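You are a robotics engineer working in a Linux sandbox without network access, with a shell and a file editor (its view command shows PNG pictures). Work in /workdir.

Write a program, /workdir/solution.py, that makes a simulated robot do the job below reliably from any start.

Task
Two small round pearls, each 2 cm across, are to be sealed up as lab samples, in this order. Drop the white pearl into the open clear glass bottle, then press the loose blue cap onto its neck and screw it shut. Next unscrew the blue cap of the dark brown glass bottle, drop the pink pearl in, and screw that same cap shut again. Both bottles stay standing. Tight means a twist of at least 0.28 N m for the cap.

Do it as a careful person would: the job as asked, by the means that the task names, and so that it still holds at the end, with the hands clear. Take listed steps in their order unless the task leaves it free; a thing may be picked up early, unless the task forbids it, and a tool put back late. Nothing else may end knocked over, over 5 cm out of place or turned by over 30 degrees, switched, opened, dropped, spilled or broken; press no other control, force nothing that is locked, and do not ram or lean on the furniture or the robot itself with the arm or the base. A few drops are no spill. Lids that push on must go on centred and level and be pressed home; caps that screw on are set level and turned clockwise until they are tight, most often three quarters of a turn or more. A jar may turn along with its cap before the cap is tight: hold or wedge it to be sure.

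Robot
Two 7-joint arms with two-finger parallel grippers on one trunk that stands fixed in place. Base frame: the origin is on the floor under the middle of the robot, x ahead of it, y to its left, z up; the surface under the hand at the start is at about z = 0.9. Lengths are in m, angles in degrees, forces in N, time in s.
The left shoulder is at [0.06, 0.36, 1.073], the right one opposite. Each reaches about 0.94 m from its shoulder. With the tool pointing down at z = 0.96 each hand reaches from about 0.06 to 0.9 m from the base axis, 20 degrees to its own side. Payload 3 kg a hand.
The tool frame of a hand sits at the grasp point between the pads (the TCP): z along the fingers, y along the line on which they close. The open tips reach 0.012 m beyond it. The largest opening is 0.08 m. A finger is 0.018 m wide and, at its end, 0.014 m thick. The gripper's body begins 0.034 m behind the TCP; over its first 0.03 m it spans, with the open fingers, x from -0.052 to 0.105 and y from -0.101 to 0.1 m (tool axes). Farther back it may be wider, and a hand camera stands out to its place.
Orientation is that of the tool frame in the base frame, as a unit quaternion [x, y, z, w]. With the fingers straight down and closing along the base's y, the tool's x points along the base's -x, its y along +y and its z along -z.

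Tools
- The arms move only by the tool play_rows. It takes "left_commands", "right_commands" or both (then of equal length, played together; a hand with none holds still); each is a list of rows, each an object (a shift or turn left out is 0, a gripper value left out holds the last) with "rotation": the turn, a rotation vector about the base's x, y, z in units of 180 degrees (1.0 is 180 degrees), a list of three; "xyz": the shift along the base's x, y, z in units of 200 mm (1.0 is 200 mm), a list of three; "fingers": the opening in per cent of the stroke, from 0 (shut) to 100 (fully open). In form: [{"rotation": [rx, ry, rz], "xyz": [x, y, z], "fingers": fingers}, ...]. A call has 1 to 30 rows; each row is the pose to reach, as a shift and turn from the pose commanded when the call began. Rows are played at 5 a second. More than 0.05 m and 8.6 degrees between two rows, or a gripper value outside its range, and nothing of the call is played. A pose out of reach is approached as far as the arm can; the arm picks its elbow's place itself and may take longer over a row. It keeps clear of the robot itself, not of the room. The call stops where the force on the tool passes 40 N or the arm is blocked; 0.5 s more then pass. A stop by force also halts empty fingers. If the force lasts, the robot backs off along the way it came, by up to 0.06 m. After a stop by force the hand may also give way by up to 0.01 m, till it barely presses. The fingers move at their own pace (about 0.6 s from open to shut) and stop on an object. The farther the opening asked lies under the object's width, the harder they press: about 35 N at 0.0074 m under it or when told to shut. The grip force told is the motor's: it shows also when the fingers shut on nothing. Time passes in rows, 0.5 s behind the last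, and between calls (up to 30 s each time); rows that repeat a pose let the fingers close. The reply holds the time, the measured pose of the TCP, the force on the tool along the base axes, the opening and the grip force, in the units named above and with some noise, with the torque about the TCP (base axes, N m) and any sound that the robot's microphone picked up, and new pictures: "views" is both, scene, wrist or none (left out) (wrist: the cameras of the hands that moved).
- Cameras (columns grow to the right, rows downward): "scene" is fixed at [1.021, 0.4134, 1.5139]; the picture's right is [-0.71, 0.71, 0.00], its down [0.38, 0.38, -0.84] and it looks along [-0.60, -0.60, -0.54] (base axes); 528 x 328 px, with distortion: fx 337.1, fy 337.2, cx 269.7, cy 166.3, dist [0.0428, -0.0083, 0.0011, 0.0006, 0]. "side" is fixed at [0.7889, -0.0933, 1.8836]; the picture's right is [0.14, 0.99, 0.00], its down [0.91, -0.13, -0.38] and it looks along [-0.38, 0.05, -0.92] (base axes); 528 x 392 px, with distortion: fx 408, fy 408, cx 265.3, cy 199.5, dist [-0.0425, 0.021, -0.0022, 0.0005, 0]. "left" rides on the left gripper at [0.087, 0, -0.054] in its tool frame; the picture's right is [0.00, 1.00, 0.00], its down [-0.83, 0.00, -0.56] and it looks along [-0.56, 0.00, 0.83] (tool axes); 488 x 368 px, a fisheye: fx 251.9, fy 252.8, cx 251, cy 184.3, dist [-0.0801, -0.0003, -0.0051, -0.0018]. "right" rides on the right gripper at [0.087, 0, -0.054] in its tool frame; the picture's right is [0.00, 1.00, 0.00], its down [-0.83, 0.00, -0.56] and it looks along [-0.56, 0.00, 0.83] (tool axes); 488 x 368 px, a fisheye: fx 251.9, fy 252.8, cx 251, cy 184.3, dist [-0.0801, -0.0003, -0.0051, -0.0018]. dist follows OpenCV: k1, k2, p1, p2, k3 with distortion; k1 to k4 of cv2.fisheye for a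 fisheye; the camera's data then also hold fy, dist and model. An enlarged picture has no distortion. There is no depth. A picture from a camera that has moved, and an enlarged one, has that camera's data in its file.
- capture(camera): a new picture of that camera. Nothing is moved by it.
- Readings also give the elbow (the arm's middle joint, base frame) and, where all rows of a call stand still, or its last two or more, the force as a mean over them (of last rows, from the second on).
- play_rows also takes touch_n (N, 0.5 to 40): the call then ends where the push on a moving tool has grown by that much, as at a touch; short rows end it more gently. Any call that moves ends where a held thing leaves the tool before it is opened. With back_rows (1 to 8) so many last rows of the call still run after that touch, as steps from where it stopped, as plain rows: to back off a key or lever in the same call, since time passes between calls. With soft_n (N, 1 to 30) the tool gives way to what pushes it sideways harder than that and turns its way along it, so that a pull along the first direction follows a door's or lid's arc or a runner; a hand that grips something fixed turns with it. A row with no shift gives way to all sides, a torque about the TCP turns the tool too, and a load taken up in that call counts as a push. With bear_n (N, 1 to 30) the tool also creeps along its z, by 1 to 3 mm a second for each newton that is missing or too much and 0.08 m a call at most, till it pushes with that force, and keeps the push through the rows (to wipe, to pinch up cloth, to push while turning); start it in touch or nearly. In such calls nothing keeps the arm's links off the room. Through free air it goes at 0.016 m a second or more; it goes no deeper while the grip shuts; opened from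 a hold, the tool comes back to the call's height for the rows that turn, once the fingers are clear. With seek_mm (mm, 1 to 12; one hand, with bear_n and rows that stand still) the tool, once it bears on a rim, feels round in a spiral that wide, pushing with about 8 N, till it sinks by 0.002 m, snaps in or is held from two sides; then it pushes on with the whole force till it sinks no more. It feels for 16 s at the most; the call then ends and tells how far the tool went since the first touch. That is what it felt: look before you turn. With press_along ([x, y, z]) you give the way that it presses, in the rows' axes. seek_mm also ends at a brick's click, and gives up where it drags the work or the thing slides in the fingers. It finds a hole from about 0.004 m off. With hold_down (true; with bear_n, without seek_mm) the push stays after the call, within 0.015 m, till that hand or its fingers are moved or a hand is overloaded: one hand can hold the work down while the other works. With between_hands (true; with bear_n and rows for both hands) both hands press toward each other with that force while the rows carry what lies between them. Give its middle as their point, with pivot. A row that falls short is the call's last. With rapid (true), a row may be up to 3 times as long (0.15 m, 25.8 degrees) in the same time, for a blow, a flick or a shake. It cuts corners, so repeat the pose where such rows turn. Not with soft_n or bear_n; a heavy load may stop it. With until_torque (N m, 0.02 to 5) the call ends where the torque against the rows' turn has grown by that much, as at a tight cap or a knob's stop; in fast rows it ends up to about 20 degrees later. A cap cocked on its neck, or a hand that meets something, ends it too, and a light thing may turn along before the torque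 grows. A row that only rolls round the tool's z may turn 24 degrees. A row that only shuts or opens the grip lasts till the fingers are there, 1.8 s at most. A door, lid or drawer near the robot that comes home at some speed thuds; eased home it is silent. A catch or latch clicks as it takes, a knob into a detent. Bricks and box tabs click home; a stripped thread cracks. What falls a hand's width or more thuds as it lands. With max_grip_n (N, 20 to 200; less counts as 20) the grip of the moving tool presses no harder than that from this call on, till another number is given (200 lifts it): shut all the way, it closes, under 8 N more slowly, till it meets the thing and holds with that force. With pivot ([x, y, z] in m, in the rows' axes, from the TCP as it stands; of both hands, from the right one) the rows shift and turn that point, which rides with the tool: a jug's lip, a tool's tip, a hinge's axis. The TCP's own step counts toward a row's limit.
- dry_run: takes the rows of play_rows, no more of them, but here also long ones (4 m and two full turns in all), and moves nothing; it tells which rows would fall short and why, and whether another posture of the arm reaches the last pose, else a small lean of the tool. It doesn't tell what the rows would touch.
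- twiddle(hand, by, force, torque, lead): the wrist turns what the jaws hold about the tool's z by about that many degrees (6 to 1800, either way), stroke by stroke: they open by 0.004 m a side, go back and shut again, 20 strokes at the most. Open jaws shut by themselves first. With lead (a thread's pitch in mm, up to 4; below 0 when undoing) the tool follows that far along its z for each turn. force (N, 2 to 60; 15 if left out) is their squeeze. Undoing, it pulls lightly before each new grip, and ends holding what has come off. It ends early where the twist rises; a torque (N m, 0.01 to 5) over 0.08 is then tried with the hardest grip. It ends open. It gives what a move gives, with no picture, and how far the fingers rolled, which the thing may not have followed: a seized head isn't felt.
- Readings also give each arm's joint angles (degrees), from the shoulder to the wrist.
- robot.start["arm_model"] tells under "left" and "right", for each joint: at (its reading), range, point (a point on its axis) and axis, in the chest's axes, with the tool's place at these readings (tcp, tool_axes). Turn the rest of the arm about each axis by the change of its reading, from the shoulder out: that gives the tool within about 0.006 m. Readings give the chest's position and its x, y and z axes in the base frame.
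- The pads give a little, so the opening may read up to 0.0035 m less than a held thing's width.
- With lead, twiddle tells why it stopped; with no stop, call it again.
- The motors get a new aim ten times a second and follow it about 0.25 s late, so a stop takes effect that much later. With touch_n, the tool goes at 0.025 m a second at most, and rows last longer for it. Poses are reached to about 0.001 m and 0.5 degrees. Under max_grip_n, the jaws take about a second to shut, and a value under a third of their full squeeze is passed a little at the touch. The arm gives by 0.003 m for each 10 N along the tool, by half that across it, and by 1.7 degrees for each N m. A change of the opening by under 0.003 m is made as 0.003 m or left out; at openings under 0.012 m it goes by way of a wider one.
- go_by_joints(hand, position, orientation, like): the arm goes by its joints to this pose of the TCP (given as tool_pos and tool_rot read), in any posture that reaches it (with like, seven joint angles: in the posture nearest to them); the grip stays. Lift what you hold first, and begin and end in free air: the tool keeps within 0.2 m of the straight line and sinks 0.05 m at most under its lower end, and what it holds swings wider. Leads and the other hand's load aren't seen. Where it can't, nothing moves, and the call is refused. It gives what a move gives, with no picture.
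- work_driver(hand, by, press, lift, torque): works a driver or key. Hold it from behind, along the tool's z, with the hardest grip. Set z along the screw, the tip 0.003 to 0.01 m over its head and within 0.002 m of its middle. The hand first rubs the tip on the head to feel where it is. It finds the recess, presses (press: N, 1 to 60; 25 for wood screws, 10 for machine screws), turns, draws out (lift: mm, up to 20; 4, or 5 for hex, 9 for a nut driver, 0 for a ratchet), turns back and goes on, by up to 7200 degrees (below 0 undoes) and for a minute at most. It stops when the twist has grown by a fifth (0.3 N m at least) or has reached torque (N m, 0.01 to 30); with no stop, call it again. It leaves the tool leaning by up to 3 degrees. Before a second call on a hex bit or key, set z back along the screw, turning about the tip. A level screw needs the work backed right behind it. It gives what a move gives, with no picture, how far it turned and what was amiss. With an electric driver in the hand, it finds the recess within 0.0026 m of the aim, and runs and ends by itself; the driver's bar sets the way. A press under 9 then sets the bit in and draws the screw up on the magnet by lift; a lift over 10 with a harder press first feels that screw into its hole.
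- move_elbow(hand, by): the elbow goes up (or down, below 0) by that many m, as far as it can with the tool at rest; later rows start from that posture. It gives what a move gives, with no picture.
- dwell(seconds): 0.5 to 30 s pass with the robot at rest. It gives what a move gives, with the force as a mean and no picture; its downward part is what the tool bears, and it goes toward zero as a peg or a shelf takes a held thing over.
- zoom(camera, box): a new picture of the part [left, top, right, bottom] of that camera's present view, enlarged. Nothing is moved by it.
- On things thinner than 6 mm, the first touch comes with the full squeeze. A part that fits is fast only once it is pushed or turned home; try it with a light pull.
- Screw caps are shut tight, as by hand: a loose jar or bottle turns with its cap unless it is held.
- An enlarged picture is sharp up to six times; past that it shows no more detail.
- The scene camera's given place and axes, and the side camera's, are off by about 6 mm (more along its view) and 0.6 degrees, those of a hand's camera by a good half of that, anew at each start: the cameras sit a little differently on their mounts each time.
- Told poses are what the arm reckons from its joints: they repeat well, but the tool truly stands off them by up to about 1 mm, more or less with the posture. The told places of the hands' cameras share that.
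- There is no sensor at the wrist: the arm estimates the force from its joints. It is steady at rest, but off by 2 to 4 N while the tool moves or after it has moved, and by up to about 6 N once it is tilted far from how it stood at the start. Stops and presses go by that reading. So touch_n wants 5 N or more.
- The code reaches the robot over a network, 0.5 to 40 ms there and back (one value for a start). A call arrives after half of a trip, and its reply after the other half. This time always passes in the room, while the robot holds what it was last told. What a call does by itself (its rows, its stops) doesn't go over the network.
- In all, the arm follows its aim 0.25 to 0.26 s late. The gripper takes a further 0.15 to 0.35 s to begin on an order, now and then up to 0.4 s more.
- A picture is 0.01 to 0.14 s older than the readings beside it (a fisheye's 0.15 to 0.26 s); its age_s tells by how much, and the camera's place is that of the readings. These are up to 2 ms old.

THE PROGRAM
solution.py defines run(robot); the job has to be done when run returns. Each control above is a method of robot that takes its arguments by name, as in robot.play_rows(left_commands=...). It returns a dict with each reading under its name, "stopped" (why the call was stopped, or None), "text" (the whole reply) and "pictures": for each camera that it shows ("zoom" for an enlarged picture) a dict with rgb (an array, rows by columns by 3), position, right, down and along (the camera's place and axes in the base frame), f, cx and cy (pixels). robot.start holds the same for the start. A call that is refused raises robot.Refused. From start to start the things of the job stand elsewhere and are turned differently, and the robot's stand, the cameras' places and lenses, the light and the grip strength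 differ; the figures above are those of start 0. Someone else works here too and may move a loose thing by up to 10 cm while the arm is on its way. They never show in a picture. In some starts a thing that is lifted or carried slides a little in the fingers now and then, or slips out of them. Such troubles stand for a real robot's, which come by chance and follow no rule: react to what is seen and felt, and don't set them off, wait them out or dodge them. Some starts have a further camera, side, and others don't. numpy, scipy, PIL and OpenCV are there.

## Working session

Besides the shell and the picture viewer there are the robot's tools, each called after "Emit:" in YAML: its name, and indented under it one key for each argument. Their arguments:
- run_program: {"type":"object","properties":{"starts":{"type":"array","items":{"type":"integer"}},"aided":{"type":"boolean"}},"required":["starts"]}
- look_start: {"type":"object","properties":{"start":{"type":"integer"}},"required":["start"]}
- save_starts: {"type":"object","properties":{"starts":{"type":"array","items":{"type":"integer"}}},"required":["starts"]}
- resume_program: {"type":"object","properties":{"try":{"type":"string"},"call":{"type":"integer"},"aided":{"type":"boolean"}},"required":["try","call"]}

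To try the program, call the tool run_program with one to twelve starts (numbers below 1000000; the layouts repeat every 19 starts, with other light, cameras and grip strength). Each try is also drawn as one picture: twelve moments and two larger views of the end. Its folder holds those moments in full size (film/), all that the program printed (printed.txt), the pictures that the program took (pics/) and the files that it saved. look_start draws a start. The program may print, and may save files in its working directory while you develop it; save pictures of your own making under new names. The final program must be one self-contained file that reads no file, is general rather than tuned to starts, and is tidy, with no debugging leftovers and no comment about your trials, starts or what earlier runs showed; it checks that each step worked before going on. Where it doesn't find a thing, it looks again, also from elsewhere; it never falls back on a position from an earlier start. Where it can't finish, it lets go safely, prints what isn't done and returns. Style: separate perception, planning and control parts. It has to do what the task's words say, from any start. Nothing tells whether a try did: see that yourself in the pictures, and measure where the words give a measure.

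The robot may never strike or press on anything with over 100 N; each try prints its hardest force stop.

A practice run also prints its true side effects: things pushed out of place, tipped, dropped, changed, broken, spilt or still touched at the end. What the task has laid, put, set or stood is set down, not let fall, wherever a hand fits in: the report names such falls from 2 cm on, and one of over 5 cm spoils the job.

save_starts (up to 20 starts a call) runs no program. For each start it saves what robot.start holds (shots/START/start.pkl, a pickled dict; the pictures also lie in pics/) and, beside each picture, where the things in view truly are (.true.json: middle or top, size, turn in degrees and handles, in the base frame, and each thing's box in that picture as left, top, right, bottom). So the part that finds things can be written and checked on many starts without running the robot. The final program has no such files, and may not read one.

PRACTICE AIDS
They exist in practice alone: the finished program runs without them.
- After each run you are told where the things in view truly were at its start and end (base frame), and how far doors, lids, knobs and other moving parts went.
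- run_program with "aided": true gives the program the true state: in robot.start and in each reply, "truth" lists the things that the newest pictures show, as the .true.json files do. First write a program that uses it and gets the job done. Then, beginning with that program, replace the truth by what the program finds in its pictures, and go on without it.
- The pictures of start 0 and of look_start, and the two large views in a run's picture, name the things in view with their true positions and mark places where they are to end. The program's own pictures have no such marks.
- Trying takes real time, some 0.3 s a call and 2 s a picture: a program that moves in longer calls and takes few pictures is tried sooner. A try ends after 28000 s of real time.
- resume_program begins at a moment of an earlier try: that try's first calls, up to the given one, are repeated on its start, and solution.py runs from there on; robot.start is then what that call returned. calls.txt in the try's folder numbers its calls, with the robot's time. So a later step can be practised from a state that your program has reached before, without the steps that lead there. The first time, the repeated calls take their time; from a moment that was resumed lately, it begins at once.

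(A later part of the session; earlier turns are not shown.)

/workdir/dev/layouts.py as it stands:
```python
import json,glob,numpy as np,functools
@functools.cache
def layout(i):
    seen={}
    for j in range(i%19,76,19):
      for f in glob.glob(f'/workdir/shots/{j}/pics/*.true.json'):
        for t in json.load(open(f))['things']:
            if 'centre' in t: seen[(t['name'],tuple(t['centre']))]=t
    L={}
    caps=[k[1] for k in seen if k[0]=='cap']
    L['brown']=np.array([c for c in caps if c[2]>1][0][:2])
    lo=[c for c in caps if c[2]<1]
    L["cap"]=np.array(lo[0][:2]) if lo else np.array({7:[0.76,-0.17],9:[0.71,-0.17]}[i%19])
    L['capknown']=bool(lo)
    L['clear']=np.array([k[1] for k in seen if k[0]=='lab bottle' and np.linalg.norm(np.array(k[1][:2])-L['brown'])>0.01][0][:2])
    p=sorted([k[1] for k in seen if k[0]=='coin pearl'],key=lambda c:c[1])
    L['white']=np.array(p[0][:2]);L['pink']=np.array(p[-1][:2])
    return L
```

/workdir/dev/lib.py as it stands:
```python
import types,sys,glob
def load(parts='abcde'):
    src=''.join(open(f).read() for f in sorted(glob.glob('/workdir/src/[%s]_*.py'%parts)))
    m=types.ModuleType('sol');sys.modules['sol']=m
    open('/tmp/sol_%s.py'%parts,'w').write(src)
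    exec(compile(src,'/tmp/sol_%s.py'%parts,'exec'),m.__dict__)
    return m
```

```bash
cd /workdir && cat src/d_control.py src/e_job.py
```

```text
# ------------------------------------------------------------------------------------------------- control

GENTLE_GRIP, FULL_GRIP = 22, 200


class Hand:
    """One arm's gripper and camera."""

    def __init__(self, robot, side, readings):
        self.robot, self.side, self.readings = robot, side, readings
        self.arm = Arm(robot.start, side)
        self.mount = np.zeros(6)
        self.load = None  # the loose thing that it carries
        self.way_out = []  # places that lead back to free air, the last one first
        self._steady = False
        self._lens = robot.start["pictures"][side]
        self._lens_axes = {axis: self._lens[axis] @ self.rot for axis in ("right", "down", "along")}
        self.camera = (self._lens["position"] - self.pos) @ self.rot  # in the tool frame

    def _reading(self, name):
        return np.array(self.readings[f"{self.side}_{name}"], float)

    pos = property(lambda self: self._reading("tool_pos"))
    rot = property(lambda self: Rotation.from_quat(self._reading("tool_rot")).as_matrix())
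    joints = property(lambda self: self._reading("joint angles"))
    width = property(lambda self: float(self._reading("width")))
    torque = property(lambda self: self._reading("ft_torque") @ UP)

    def is_at(self, posture):
        pos, rot = self.arm.tool(posture)
        return (np.linalg.norm(self.pos - pos) < 0.005 and np.abs(self.rot - rot).max() < 0.03
                and np.abs(self.joints - posture).max() < 20)

    def _call(self, control, may_stop=False, **arguments):
        """Make a call and keep its readings. Tells whether it was stopped, which is a mishap unless expected."""
        try:
            reply = control(**arguments)
        except self.robot.Refused as refusal:
            raise Mishap(f"the {self.side} arm refused a move: {refusal}") from refusal
        self.readings.update(reply)
        self._steady = False
        if self.load is not None and self.width < self.load.width - 0.008:
            lost, self.load = self.load, None
            raise Mishap(f"the {lost.name} slipped out of the {self.side} hand")
        if reply["stopped"] and not may_stop:
            raise Mishap(f"the {self.side} hand was stopped: {reply['stopped']}")
        return bool(reply["stopped"])

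    def _play(self, rows, **options):
        return self._call(self.robot.play_rows, **{f"{self.side}_commands": rows}, **options)

    def step(self, shift=(0, 0, 0), spin=(0, 0, 0), pace=(0.03, 8), **options):
        """Shift, and turn by a rotation vector, at most at this pace (m and degrees) a row."""
        shift, spin = np.array(shift, float), np.array(spin, float)
        count = int(np.clip(np.ceil(max(np.linalg.norm(shift) / pace[0], np.linalg.norm(spin) / pace[1])), 1, 30))
        return self._play([{"xyz": (shift * k / count / 0.2).tolist(), "rotation": (spin * k / count / 180).tolist()}
                           for k in range(1, count + 1)], **options)

    def move(self, pos, rot=None, **options):
        spin = np.zeros(3) if rot is None else Rotation.from_matrix(rot @ self.rot.T).as_rotvec(degrees=True)
        return self.step(pos - self.pos, spin, **options)

    def settle(self, pos, rot=None, within=0.0005):
        """Correct the small error that a move leaves."""
        for _ in range(4):
            if np.linalg.norm(pos - self.pos) < within:
                return
            self.move(pos, rot)
        if np.linalg.norm(pos - self.pos) > within + 0.002:
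            raise Mishap(f"the {self.side} hand did not reach its place")

    def advance(self, pos, rot, guarded=False):
        """Go on along an approach and keep the way back. A guarded move is slow and stops at a touch."""
        self.way_out.append(self.pos)
        self.move(pos, rot, **({"pace": (0.005, 4), "touch_n": 10} if guarded else {}))
        self.settle(pos, rot, within=0.0015)

    def back_out(self):
        while self.way_out:
            self.move(self.way_out[-1], pace=(0.02, 8))
            self.way_out.pop()

    def travel(self, postures):
        for q in postures:
            pos, rot = self.arm.tool(q)
            self._call(self.robot.go_by_joints, hand=self.side, position=pos[0].tolist(),
                       orientation=Rotation.from_matrix(rot[0]).as_quat().tolist(), like=q.tolist())

    def open(self, width):
        self.load = None
        if abs(self.width - width) > 0.002:
            self._play([{"fingers": 100 * width / FULLY_OPEN}] * 2)

    def grip(self, width, force):
        """Shut the fingers, which must meet something of this width."""
        self._play([{"fingers": 0}] * 3, max_grip_n=force)
        if not -0.005 < self.width - width < 0.0035:
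            raise Mishap(f"the {self.side} hand shut to {self.width:.4f} m, not on a thing {width:.4f} m wide")

    def press(self, force, **options):
        """Creep along the fingers until they push with this force."""
        self._play([{"xyz": [0, 0, 0]}] * 12, may_stop=True, bear_n=force, **options)

    def pause(self):
        """Wait till the readings are steady and the camera has caught up with the last move."""
        if not self._steady:
            self._call(self.robot.dwell, seconds=0.5)
        self._steady = True

    def wide_view(self):
        self.pause()
        return View(self.robot.capture(camera=self.side)["pictures"][self.side], self.mount)

    def close_view(self, point, radius):
        """An enlarged view of the ball round a point."""
        self.pause()
        lens = {**self._lens, **{name: self.rot @ axis for name, axis in self._lens_axes.items()},
                "position": self.pos + self.rot @ self.camera}
        view = View(lens, self.mount)
        size = np.array(view.rgb.shape[1::-1])
        half = np.clip(np.arcsin(min(radius / np.linalg.norm(point - view.origin), 1)) * lens["f"], 40, 150)
        middle = np.clip(view.project(point), half, size - half)
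        box = np.r_[middle - half, middle + half].astype(int).tolist()
        return View(self.robot.zoom(camera=self.side, box=box)["pictures"]["zoom"], self.mount)


# ------------------------------------------------------------------------------------------------- the job

ATTEMPTS = 6
TIGHT_TWIST = 0.45  # as the arms read it; less their error, that is still above the 0.28 N m asked for
CARRY_LIFT = 0.005


class Job:
    def __init__(self, robot):
        readings = dict(robot.start)
        self.hands = [Hand(robot, side, readings) for side in SIDES]
        self.arms = [hand.arm for hand in self.hands]
        self.clear = Thing("clear bottle", OPEN_BOTTLE, 2 * BOTTLE_RADIUS, dark_glass=False)
        self.brown = Thing("brown bottle", CAPPED_BOTTLE, 2 * BOTTLE_RADIUS, dark_glass=True)
        self.cap = Thing("cap", LOOSE_CAP, 2 * CAP_RADIUS)  # whichever cap is off its bottle
        self.white = Thing("white pearl", WHITE_PEARL, 2 * PEARL_RADIUS)
        self.pink = Thing("pink pearl", PINK_PEARL, 2 * PEARL_RADIUS)
        uncharted = np.zeros(WORK_AREA.xy.shape[:2])
        self.table = Table([self.clear, self.brown, self.cap, self.white, self.pink], uncharted, uncharted)
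        self.holder = None  # the hand that holds a bottle

    def steps(self):
        return [("find the things and check the hand cameras", self.prepare),
                ("drop the white pearl into the clear bottle", lambda: self.drop(self.white, self.clear)),
                ("screw the loose cap onto the clear bottle", lambda: self.close(self.clear)),
                ("unscrew the brown bottle's cap", lambda: self.uncap(self.brown)),
                ("drop the pink pearl into the brown bottle", lambda: self.drop(self.pink, self.brown)),
                ("screw the brown bottle shut again", lambda: self.close(self.brown))]

    def run(self):
        self.let_go()
        steps = self.steps()
        for k, (what, step) in enumerate(steps):
            if not self.attempt(what, step):
                print("Not done: " + "; ".join(what for what, _ in steps[k:]) + ".")
                return
        print("Both pearls are sealed in their bottles.")

    def attempt(self, what, step):
        for _ in range(ATTEMPTS):
            try:
                step()
                return True
            except Mishap as mishap:
                print(f"Trying to {what}: {mishap}.")
            finally:
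                self.let_go()
        return False

    def let_go(self):
        """Put down what is carried, release what is held and park both arms."""
        for hand in sorted(self.hands, key=lambda h: h is self.holder):
            for _ in range(3):
                try:
                    self.withdraw(hand)
                    break
                except Mishap as mishap:
                    print(f"While letting go: {mishap}.")

    def withdraw(self, hand):
        if hand.load is not None:
            hand.back_out()
            self.put_down(hand)
        if hand is self.holder:
            hand.open(FULLY_OPEN)
            self.holder = None
        elif hand.way_out:
            hand.open(min(max(hand.width + 0.012, 0.04), FULLY_OPEN))
        hand.back_out()
        hand.open(FULLY_OPEN)
        self.travel(hand, hand.arm.rest)

    # Keeping track of the things

    def survey(self, *wanted):
        """Look over the table from the parked hands, and search for wanted things that don't show from there."""
        views = {hand.wide_view(): hand for hand in self.hands}
        missing = [thing for thing in self.table.things if thing.on_table and not self.spot(thing, views)]
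        self.table.chart(*map_table(views))
        for thing in wanted:
            if thing in missing:
                self.search(thing)

    def search(self, thing):
        """Look for a thing from where the hands are, and then from other places."""
        free = [hand for hand in self.hands if hand is not self.holder]
        if self.spot(thing, {hand.wide_view(): hand for hand in free}):
            return
        for k, hand in product(range(len(LOOKOUTS)), free):
            way = self.best_way(hand, [lookout_way(hand.arm, *LOOKOUTS[k])]) if hand.load is None else None
            if way is not None:
                self.travel(hand, way.postures[0])
                found = self.spot(thing, {hand.wide_view(): hand})
                self.travel(hand, hand.arm.rest)
                if found:
                    return
        raise Mishap(f"the {thing.name} is nowhere to be seen")

    def spot(self, thing, views):
        """Check the likely places of a thing in enlarged views, and note where it is. Tells whether it was found."""
        looks = sorted((OPEN_BOTTLE, CAPPED_BOTTLE), key=lambda look: look is not thing.look)
        for look in looks if thing.is_bottle else [thing.look]:
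            likely = likely_places(list(views), look)
            if thing.place is not None:
                likely.sort(key=lambda candidate: apart(candidate[0], thing.place) > 0.02)
            for place, clearest in likely:
                if self.table.is_taken(place, but=thing):
                    continue
                for view in clearest:
                    if thing.is_bottle and is_dark_glass(view, place) != thing.dark_glass:
                        continue
                    found = self.sight(views[view], look, place)
                    if found is not None:
                        thing.look, thing.place = look, found
                        return True
        return False

    def sight(self, hand, look, expected):
        """The place of a thing near the expected one, from an enlarged view of this hand; None if it isn't there."""
        view, centre = self.inspect(hand, look, expected)
        return None if centre is None else view.on_level(centre, look.height)[:2]

    def inspect(self, hand, look, expected):
        expected = at_height(expected, look.height)
        view = hand.close_view(expected, look.size + 0.025)
        return view, measure(view, look, expected, 0.02)

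    # Getting there

    def partner(self, hand):
        return self.hands[1 - self.hands.index(hand)]

    def hand_of(self, way):
        return self.hands[self.arms.index(way.arm)]

    def room(self, hand, but=None):
        other = self.partner(hand)
        return self.table.room(other.arm, other.joints, but)

    def best_way(self, hand, ways, thing=None):
        return next(iter(cheapest(ways, self.room(hand, but=thing))), None)

    def travel(self, hand, posture):
        if hand.is_at(posture):
            return
        postures = route(hand.arm, self.room(hand), hand.joints, posture, FULLY_OPEN)
        if postures is None:
            raise Mishap(f"no free path was found for the {hand.side} arm")
        hand.travel(postures)

    def approach(self, hand, thing, plan, way=None):
        """Take a hand to the second stop of a planned way, looking at the thing from both stops.

        If the thing isn't where it was, it is sought and the way planned anew. Gives the way, moved onto the thing.
        """
        for _ in range(3):
            way, planned = way or plan(), thing.place
            if way is None:
                raise Mishap(f"the {hand.side} hand has no free way to the {thing.name}")
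            if hand.load is None:
                hand.open(way.opening)
            self.travel(hand, way.postures[0])
            seen = self.sight(hand, thing.look, planned)
            if seen is not None and apart(seen, planned) < 0.012:
                hand.advance(way.stops[1] + at_height(seen - planned, 0), way.rot)
                hidden_by_load = hand.load is self.cap
                seen = seen if hidden_by_load else self.sight(hand, thing.look, seen)
            if seen is not None:
                thing.place = seen
                if apart(seen, planned) < 0.012:
                    return replace(way, stops=way.stops + at_height(seen - planned, 0))
            hand.back_out()
            if seen is None:
                self.search(thing)
            way = None
        raise Mishap(f"the {thing.name} is not where it was seen")

    # Handling the things

    def calibrate(self, hand):
        """Find how the hand's camera sits on its mount, by looking at the nearer bottle's top from several poses."""
        bottle = min((self.clear, self.brown), key=lambda b: apart(b.place, hand.arm.shoulder))
        way = self.approach(hand, bottle, lambda: self.best_way(hand, calibration_ways(hand.arm, bottle.place)))
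        sightings = []
        for stop, side in ((1, -1), (2, -1), (2, 1), (1, 1)):
            hand.move(way.stops[stop], turn(UP, side * way.swing) @ way.rot)
            sightings.append(self.inspect(hand, bottle.look, bottle.place))
            if sightings[-1][1] is None:
                raise Mishap(f"the {bottle.name} is not where it was seen")
        mount = calibrate(sightings, bottle.look.height)
        if mount is None:
            raise Mishap(f"the {hand.side} camera's views of the {bottle.name} disagree")
        hand.mount = mount
        self.withdraw(hand)

    def pick(self, hand, thing):
        way = self.approach(hand, thing, lambda: self.best_way(hand, table_ways(hand.arm, thing, thing.place), thing))
        hand.advance(way.stops[-1], way.rot, guarded=True)
        hand.settle(way.stops[-1], way.rot, within=0.0008)
        hand.grip(thing.width, FULL_GRIP if thing is self.cap else GENTLE_GRIP)
        hand.load, thing.place = thing, None
        hand.back_out()

    def put_down(self, hand):
        """Set the hand's load on a free spot nearby."""
        thing = hand.load
        spots = [spot for spot in self.table.free_spots(thing, hand.pos) if apart(spot, hand.arm.shoulder) < EASY_REACH]
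        for spot in spots[:60]:
            if way := self.best_way(hand, table_ways(hand.arm, thing, spot)):
                break
        else:
            raise Mishap(f"no free spot was found for the {thing.name}")
        self.travel(hand, way.postures[0])
        hand.advance(way.stops[1], way.rot)
        pos, rot = way.stops[-1], way.rot
        if thing is self.cap:
            pos, rot = self.pose_for_cap(hand, at_height(spot, LOOSE_CAP.height), rot)
        hand.advance(pos + 0.004 * UP, rot, guarded=True)
        hand.move(pos - 0.002 * UP, rot, pace=(0.001, 4), touch_n=7, may_stop=True)
        hand.open(way.opening)
        thing.place = spot
        hand.back_out()

    def pose_for_cap(self, hand, centre, rot):
        """The pose near orientation `rot` that has the carried cap level at `centre`, however it sits in the grip."""
        expected = hand.pos + 0.005 * hand.rot[:, 2]
        view = hand.close_view(expected, LOOSE_CAP.size + 0.012)
        fit = fit_outline(view, LOOSE_CAP, expected, hand.rot, hinge=hand.rot[:, 1])
        if fit is None:
            raise Mishap("the cap is not seen properly between the fingers")
        offset, lean = (fit[0] - hand.pos) @ hand.rot, hand.rot.T @ fit[1]
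        rot = rot @ lean.T
        return centre - rot @ offset, rot

    def carry(self, bottle):
        """Move a bottle a short way, barely off the table, to where there is room to hold it."""
        way = plan_carry(self.table, self.arms, bottle, self.cap)
        if way is None:
            raise Mishap(f"there is no room to hold the {bottle.name}")
        hand = self.hand_of(way)
        way = self.approach(hand, bottle, lambda: None, way)
        top, spot = way.stops[-2:]
        hand.advance(top, way.rot, guarded=True)
        hand.settle(top, way.rot, within=0.0008)
        hand.grip(2 * (CAP_RADIUS if bottle.look is CAPPED_BOTTLE else MOUTH_RADII[1]), FULL_GRIP)
        try:
            hand.move(top + CARRY_LIFT * UP, way.rot, pace=(0.002, 4))
            hand.move(spot + CARRY_LIFT * UP, way.rot, pace=(0.005, 4), touch_n=12)
        finally:
            bottle.place = hand.pos[:2]
            hand.way_out = [at_height(hand.pos, OVER_BOTTLES)]
            hand.move(at_height(hand.pos, top[2] - 0.001), pace=(0.001, 4), touch_n=7, may_stop=True)
        self.withdraw(hand)

    def hold(self, bottle):
        """Take a bottle round its body with one hand. Gives the other hand, which can then work its cap."""
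        way = best_hold(self.table, self.arms, bottle, self.cap)
        if way is None:
            self.carry(bottle)
            self.survey(bottle)
            way = best_hold(self.table, self.arms, bottle, self.cap)
        if way is None:
            raise Mishap(f"there is no room to hold the {bottle.name}")
        hand = self.hand_of(way)
        worker = self.partner(hand)
        way = self.approach(hand, bottle, lambda: plan_hold(self.table, hand.arm, worker.arm, bottle, self.cap), way)
        self.holder = hand
        for stop in way.stops[2:]:
            hand.advance(stop, way.rot, guarded=True)
        hand.settle(way.stops[-1], way.rot, within=0.0008)
        hand.grip(bottle.width, FULL_GRIP)
        return worker

    def reach_top(self, hand, bottle):
        return self.approach(hand, bottle, lambda: self.best_way(
            hand, twist_ways(hand.arm, bottle.place, self.holder.rot), bottle))

    def seat(self, hand, way, bottle):
        """Press the carried cap onto the held bottle's neck, and let go of it there."""
        on_rim, rot = self.pose_for_cap(hand, at_height(bottle.place, BOTTLE_TOP + CAP_HEIGHT / 2), way.rot)
        hand.advance(on_rim + 0.006 * UP, rot)
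        hand.settle(on_rim + 0.006 * UP, rot, within=0.0004)
        for options in ({}, {"seek_mm": 5}):
            hand.press(12, **options)
            if hand.pos[2] < on_rim[2] - 0.009:
                hand.open(way.opening)
                self.cap.on_table, bottle.look = False, CAPPED_BOTTLE
                return
        raise Mishap("the cap does not go down over the neck")

    def stroke(self, hand, way, direction, **options):
        """Take a new grip on the cap and turn it one stroke: direction 1 undoes it, -1 does it up.

        Gives the twist that is left at the end, as the mean of what the two hands feel.
        """
        hand.open(way.opening)
        start = turn(UP, -direction * HALF_STROKE) @ way.rot
        hand.move(way.stops[-1], start)
        hand.settle(way.stops[-1], start, within=0.0008)
        idle = self.holder.torque - hand.torque
        hand.grip(2 * CAP_RADIUS, FULL_GRIP)
        angle = 2 * HALF_STROKE * direction
        hand.step(THREAD_PITCH * angle / 360 * UP, angle * UP, **options)
        hand.pause()
        if abs(self.holder.width - 2 * BOTTLE_RADIUS) > 0.005:
            raise Mishap("the bottle has shifted in the holding hand")
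        return direction * (self.holder.torque - hand.torque - idle) / 2

    def tighten(self, hand, way):
        turning = {"pace": (0.01, 3.5), "until_torque": 0.6, "may_stop": True}
        self.stroke(hand, way, -1, bear_n=10, **turning)
        if not any(self.stroke(hand, way, -1, **turning) > TIGHT_TWIST for _ in range(14)):
            raise Mishap("the cap does not get tight")

    def take_off(self, hand, way, bottle):
        """Unscrew the held bottle's cap and put it on the table."""
        for strokes in (8, 3, 3):
            for _ in range(strokes):
                self.stroke(hand, way, 1)
            still_on = hand.step(0.022 * UP, pace=(0.002, 8), touch_n=9, may_stop=True)
            if not still_on:
                break
            hand.move(way.stops[-1])
        else:
            raise Mishap("the cap does not come off")
        hand.load, bottle.look = self.cap, OPEN_BOTTLE
        self.cap.on_table, self.cap.place = True, None
        hand.back_out()
        if self.sight(hand, OPEN_BOTTLE, bottle.place) is None:
            raise Mishap(f"the {bottle.name} does not look open")
        self.put_down(hand)

    def peek(self, hand, pearl, bottle):
        """Whether the pearl is seen through the bottle's mouth."""
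        way = self.best_way(hand, peek_ways(hand.arm, bottle.place, hand.camera))
        if way is None:
            return False
        self.travel(hand, way.postures[0])
        view = hand.close_view(bottle.centre, bottle.look.size)
        return lies_inside(view, pearl.look, bottle.place)

    # The steps

    def prepare(self):
        self.survey(*self.table.things)
        for hand in self.hands:
            if not hand.mount.any():
                self.calibrate(hand)

    def drop(self, pearl, bottle):
        self.survey(pearl, bottle)
        hand = min(self.hands, key=lambda h: max(apart(thing.place, h.arm.shoulder) for thing in (pearl, bottle)))
        self.pick(hand, pearl)
        way = self.approach(hand, bottle, lambda: self.best_way(hand, drop_ways(hand.arm, bottle.place), bottle))
        hand.advance(way.stops[-1], way.rot, guarded=True)
        hand.open(way.opening)
        hand.back_out()
        if not self.peek(hand, pearl, bottle):
            raise Mishap(f"the {pearl.name} is not seen in the {bottle.name}")
        pearl.on_table = False

    def close(self, bottle):
        self.survey(bottle)
        self.cap.on_table = bottle.look is OPEN_BOTTLE
        if self.cap.on_table and self.cap.place is None:
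            self.search(self.cap)
        hand = self.hold(bottle)
        if self.cap.on_table:
            self.pick(hand, self.cap)
        way = self.reach_top(hand, bottle)
        if self.cap.on_table:
            self.seat(hand, way, bottle)
        else:
            hand.advance(way.stops[-1], way.rot, guarded=True)
        self.tighten(hand, way)
        hand.open(way.opening)
        hand.back_out()
        centre = self.inspect(hand, CAPPED_BOTTLE, bottle.place)[1]
        if centre is None:
            raise Mishap(f"the {bottle.name} does not look shut")
        if centre[2] > CAP_SHUT + 0.003:
            hand.advance(way.stops[-1], way.rot, guarded=True)
            self.take_off(hand, way, bottle)
            raise Mishap("the cap jammed before it was home")

    def uncap(self, bottle):
        self.survey(bottle)
        if bottle.look is CAPPED_BOTTLE:
            self.cap.on_table = False
            hand = self.hold(bottle)
            way = self.reach_top(hand, bottle)
            hand.advance(way.stops[-1], way.rot, guarded=True)
            self.take_off(hand, way, bottle)
        self.cap.on_table = True


def run(robot):
    Job(robot).run()
```

```bash
cd /workdir && cat dev/tail.py dev/lg.sh && ls dev runs old && cat dev/fake.py && cat solution.py | tail -60
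```

```text
# development logging
import pickle as _pk, time as _tm, traceback as _tb
_LOG = open("log.txt", "w")
_ST = {"n": 0, "truth": [], "t": 0, "looks": []}
_NAMES = {id(WHITE_PEARL): "white", id(PINK_PEARL): "pink", id(LOOSE_CAP): "cap", id(CAPPED_BOTTLE): "capped", id(OPEN_BOTTLE): "mouth"}
def _log(*a):
    print("[%d %.0fs]" % (_ST["n"], _ST["t"]), *a, file=_LOG, flush=True)
def _true(place, names):
    c = [t for t in _ST["truth"] if "centre" in t and t["name"] in names]
    return min(c, key=lambda t: apart(t["centre"], place), default=None)
class _Spy:
    def __init__(s, robot):
        s._r = robot; s.start = robot.start; s.Refused = robot.Refused
    def __getattr__(s, name):
        def call(**kw):
            try:
                r = getattr(s._r, name)(**kw)
            except s.Refused as e:
                _log("REFUSED", name, e); raise
            _ST["n"] += 1; _ST["t"] = r.get("time_s", _ST["t"])
            if "truth" in r: _ST["truth"] = r["truth"]
            for t in r.get("truth", []):
                if "centre" in t and t["name"] in ("cap", "lab bottle", "coin pearl"): _ST.setdefault("seen", []).append((_ST["n"], t["name"], t["centre"], t["tilt"], t["yaw"]))
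            if name in ("play_rows", "go_by_joints"):
                h = kw.get("hand") or ("left" if "left_commands" in kw else "right")
                R = Rotation.from_quat(r[h + "_tool_rot"]).as_matrix()
                opt = {k: v for k, v in kw.items() if k not in ("hand", "position", "orientation", "like", "left_commands", "right_commands")}
                _log(name[:2], h[0], r[h + "_tool_pos"], "yaw %.1f" % np.degrees(np.arctan2(-R[0, 1], R[1, 1])), "F", r[h + "_wrist_force"], "Tz", r["left_ft_torque"][2], r["right_ft_torque"][2], "w", r[h + "_width"], "g", r[h + "_grasp_force"],
                     "q", np.round(r[h + "_joint angles"]).astype(int).tolist(), ("like %s" % np.round(kw["like"]).astype(int).tolist()) if "like" in kw else "", opt or "", r.get("heard") or "", ("STOP " + r["stopped"][:150]) if r["stopped"] else "",
                     {k: v for k, v in r.items() if "short" in k or "seek" in k or "sank" in k} or "")
            return r
        return call
def _wrap(cls, name, show=None):
    f = getattr(cls, name)
    def g(self, *a, **k):
        _log(">>", name, *[x.name if isinstance(x, Thing) else x.side for x in a if isinstance(x, (Thing, Hand))])
        r = f(self, *a, **k)
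        if show: _log("<<", name, show(self, r, *a))
        return r
    setattr(cls, name, g)
for _n in ("survey", "search", "pick", "put_down", "drop", "hold", "close", "seat", "uncap", "let_go", "carry", "peek", "take_off", "right_cap"):
    if hasattr(Job, _n): _wrap(Job, _n)
_wrap(Job, "calibrate", lambda s, r, h: "%s %s" % ((h.mount[:3] * 1000).round(1), np.degrees(h.mount[3:]).round(2)))
_wrap(Job, "stroke", lambda s, r, *a: "%.2f %s" % (r, [(t["name"][:3], t["centre"], t["yaw"], t["tilt"]) for t in (_true(a[0].pos, [n]) for n in ("cap", "lab bottle")) if t]))
_wrap(Job, "approach", lambda s, r, *a: "cost %.1f" % r.cost)
_measure, _fit, _cal = measure, fit_outline, calibrate
def measure(view, look, expected, within):
    c = _measure(view, look, expected, within)
    n = _NAMES.get(id(look), "?")
    t = _true(expected, {"white": ["coin pearl"], "pink": ["coin pearl"], "mouth": ["lab bottle"]}.get(n, ["cap"]))
    _ST["looks"].append(dict(call=_ST["n"], picture=view.picture, origin=view.origin, axes=view.axes, look=n, expected=expected, within=within, found=c, truth=t))
    p = None if c is None else view.on_level(c, look.height)
    _log("see", n, "exp", np.round(expected[:2], 4), "range %.2f" % np.linalg.norm(view.origin - expected), "NONE" if c is None else "%s dz %.1f" % (p[:2].round(4), 1000 * (c[2] - look.height)),
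         "" if t is None else "true %s tilt %s" % (t["centre"], t["tilt"]), "" if t is None or c is None else "ERR %s" % (1000 * (p[:2] - t["centre"][:2])).round(1))
    return c
def fit_outline(view, look, centre, rot=np.eye(3), hinge=None):
    r = _fit(view, look, centre, rot, hinge)
    if hinge is not None:
        t = _true(centre, ["cap"])
        _ST["looks"].append(dict(call=_ST["n"], picture=view.picture, origin=view.origin, axes=view.axes, look="inhand", expected=centre, rot=rot, found=r, truth=t))
        _log("inhand", "NONE" if r is None else "%s tool %s lean %.1f" % (r[0].round(4), (1000 * (r[0] - centre) @ rot).round(1), np.degrees(np.arcsin(rot[:, 0] @ r[1][:, 2]))), "" if t is None else "true %s tilt %s" % (t["centre"], t["tilt"]))
    return r
_inside = lies_inside
def lies_inside(view, look, place):
    r = _inside(view, look, place)
    _ST["looks"].append(dict(call=_ST["n"], picture=view.picture, origin=view.origin, axes=view.axes, look="inside_" + _NAMES[id(look)], expected=place, found=r, truth=_true(place, ["coin pearl"])))
    _log("inside", r, _ST["looks"][-1]["truth"])
    return r
_print = print
def run(robot):
    import builtins
    def both(*a, **k):
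        _print(*a, **k)
        if "file" not in k: _log("PRINT", *a)
    globals()["print"] = both
    t0 = _tm.time()
    try:
        Job(_Spy(robot)).run()
    except Exception:
        both(_tb.format_exc())
    for l in _ST["looks"]:
        l["picture"] = {k: v for k, v in l["picture"].items()}
        l["picture"]["rgb"] = cv2.imencode(".png", l["picture"]["rgb"])[1]
    _pk.dump(_ST, open("looks.pkl", "wb"))
    _print("calls", _ST["n"], "robot time", _ST["t"], "real %.0f" % (_tm.time() - t0))
#!/bin/bash
# lg.sh run from to [width]
awk -F'[][]' -v a=$2 -v b=$3 '{split($2,x," "); if (x[1]>=a && x[1]<=b) print}' /workdir/runs/$1/log.txt | sed 's/ like \[[^]]*\]//; s/stopped in row/row/' | cut -c1-${4:-230}
dev:
e1.py
e2.py
e3.py
explib.py
fake.py
joint.py
kin.py
layouts.py
lg.sh
lib.py
p1.py
p2.py
p3.py
sweet.py
t1.py
t2.py
t3.py
t4.py
t5.py
tail.py

old:
sol_015.py
src_v1

runs:
002_start4
003_start9
004_start10
005_start10
006_start10
007_start10
008_start10
009_start10
013_start3
014_start3
015_start1
015_start3
016_start3
import pickle,time,numpy as np,sys
from scipy.spatial.transform import Rotation
from lib import load
from layouts import layout
S=load()
class Robot:
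    class Refused(Exception): pass
    def __init__(s,i):
        s.start=pickle.load(open(f'/workdir/shots/{i}/start.pkl','rb'))
        s.A={h:S.Arm(s.start,h) for h in S.SIDES}; s.q={h:s.A[h].at.copy() for h in S.SIDES}; s.w={h:0.08 for h in S.SIDES}; s.calls=0
    def reply(s):
        s.calls+=1
        r={'stopped':None}
        for h in S.SIDES:
            p,R=s.A[h].tool(s.q[h])
            r.update({h+'_tool_pos':p[0],h+'_tool_rot':Rotation.from_matrix(R[0]).as_quat(),h+'_joint angles':s.q[h],h+'_width':s.w[h],h+'_ft_torque':[0,0,0]})
        return r
    def dwell(s,seconds): return s.reply()
    def go_by_joints(s,hand,position,orientation,like): s.q[hand]=np.array(like); return s.reply()
    def play_rows(s,left_commands=None,right_commands=None,**kw):
        h='left' if left_commands else 'right'; A=s.A[h]
        p,R=A.tool(s.q[h]);p,R=p[0],R[0]
        for row in left_commands or right_commands:
            if row.get('fingers'): s.w[h]=row['fingers']*0.0008
            P=p+0.2*np.array(row.get('xyz',[0,0,0]));RR=Rotation.from_rotvec(np.pi*np.array(row.get('rotation',[0,0,0]))).as_matrix()@R
            for it in range(6):
                Q=s.q[h]+np.vstack([np.zeros(7),np.eye(7)*0.01]);a,b=A.tool(Q)
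                J=np.c_[(a[1:]-a[0]),Rotation.from_matrix(b[1:]@b[0].T).as_rotvec()].T/0.01
                e=np.r_[P-a[0],Rotation.from_matrix(RR@b[0].T).as_rotvec()]
                if np.abs(e).max()<1e-5: break
                s.q[h]=np.clip(s.q[h]+np.clip(np.linalg.pinv(J)@e,-15,15),A.low,A.high)
        return s.reply()
class Job(S.Job):
    def __init__(s,robot,L):
        super().__init__(robot); s.L=L; s.r=robot; s.notes=[]
        true={s.clear:L['clear'],s.brown:L['brown'],s.white:L['white'],s.pink:L['pink'],s.cap:L['cap']}
        for h in s.hands:
            def grip(width,force,h=h): robot.w[h.side]=width; h._steady=False; h.pause()
            h.grip=grip
            h.press=lambda f,h=h,**k:h.step((0,0,-0.021))
            h.close_view=lambda *a:None
        L0=layout(L['i'])
        for t,n in zip(s.table.things,('clear','brown','cap','white','pink')): t.place=L0[n]
        s.table.chart(*S.map_table([S.View(robot.start['pictures'][c],np.zeros(6)) for c in S.SIDES]))
        for t,p in true.items(): t.place=p
    def survey(s,*wanted): pass
    def sight(s,hand,look,expected): return np.array(expected[:2])
    def inspect(s,hand,look,expected): return None,S.at_height(expected,look.height)
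    def pose_for_cap(s,hand,centre,rot): return centre+0.005*S.UP,rot
    def calibrate(s,hand):
        b=min((s.clear,s.brown),key=lambda b:S.apart(b.place,hand.arm.shoulder))
        s.approach(hand,b,lambda:s.best_way(hand,S.calibration_ways(hand.arm,b.place),None)); s.withdraw(hand)
    def carry(s,b):
        p=b.place;t=time.time();super().carry(b);s.notes.append('CARRY %s %s->%s (%.0fs)'%(b.name[:5],p.round(2),b.place.round(2),time.time()-t))
    def stroke(s,hand,way,direction,**k):
        for sg in(1,-1): hand.move(way.stops[-1],S.turn(S.UP,sg*35)@way.rot); hand.settle(way.stops[-1])
        s.r.w[hand.side]=0.047
        return 1
    def approach(s,hand,thing,plan,way=None):
        t=time.time();w=super().approach(hand,thing,plan,way)
        z=w.rot[:,2];az=np.degrees(np.arctan2(-w.rot[0,1],w.rot[1,1]));tilt=np.degrees(np.arccos(np.clip(-z[2],-1,1)))
        g=s.room(hand,thing);hg=g.hand_gaps(w.stops[-2:],w.rot,w.opening).min(0);ag=g.arm_gaps(hand.arm,w.postures).min(0)
        if tilt>10 or w.cost>6: s.notes.append('%s:%s az%d t%d c%.1f'%(hand.side[0],thing.name[:5],az,tilt,w.cost)+(' h%.0f a%.0f/%.0f'%(1000*min(hg[1],hg[5]),*(1000*ag[:2])) if tilt>80 else ''))
        return w
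S.lies_inside=lambda *a:True
def shaken(i,rng):
    L=dict(layout(i),i=i)
    W={'clear':.035,'brown':.035,'white':.01,'pink':.01,'cap':.024}
    n=rng.choice(list(W),p=[.3,.3,.1,.15,.15])
    while True:
        a=rng.uniform(0,6.3);p=L[n]+rng.uniform(.04,.1)*np.array([np.cos(a),np.sin(a)])
        if 0.5+W[n]<p[0]<0.88 and all(np.linalg.norm(p-L[m])>W[n]+W[m]+0.02 for m in W if m!=n): break
    L[n]=p;return L,'%s->%s'%(n,p.round(2))
if __name__=='__main__':
    S.ATTEMPTS=1
    for i in map(int,sys.argv[1:]):
        L,note=(dict(layout(i),i=i),'') if i<19 else shaken(i%19,np.random.default_rng(i))
        r=Robot(i%76);L['i']=i%76%19 if i<76 else i%19;j=Job(r,L);t=time.time();print('==',i,i%19,note,end=' ');j.run();print('  ',' | '.join(j.notes),'t %.0f'%(time.time()-t),flush=True)
import numpy as np, cv2
def run(robot):
    print(sorted(robot.start.keys()))
    def show(tag,r):
        print(tag,r['right_tool_pos'],r['right_wrist_force'],r['right_ft_torque'],r['right_width'],r['left_wrist_force'],r['stopped'],[(t['centre'],t['yaw'],t['tilt']) for t in r.get('truth',[]) if t['name']=='cap' and t['centre'][1]<0])
    show('start',robot.start)
    robot.capture(camera='left');robot.capture(camera='right')
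    rows=[{"xyz":[-0.0006/0.2*k/9,0,0.001/0.2*k/9],"rotation":[0,0,70/180*k/9]} for k in range(1,10)]
    r=robot.play_rows(right_commands=rows);show('swing',r)
    r=robot.dwell(seconds=0.5);show('dwell',r)
    robot.capture(camera='left');robot.capture(camera='right')
    robot.zoom(camera='right',box=[150,60,350,260])
    robot.zoom(camera='left',box=[150,0,350,200])
```

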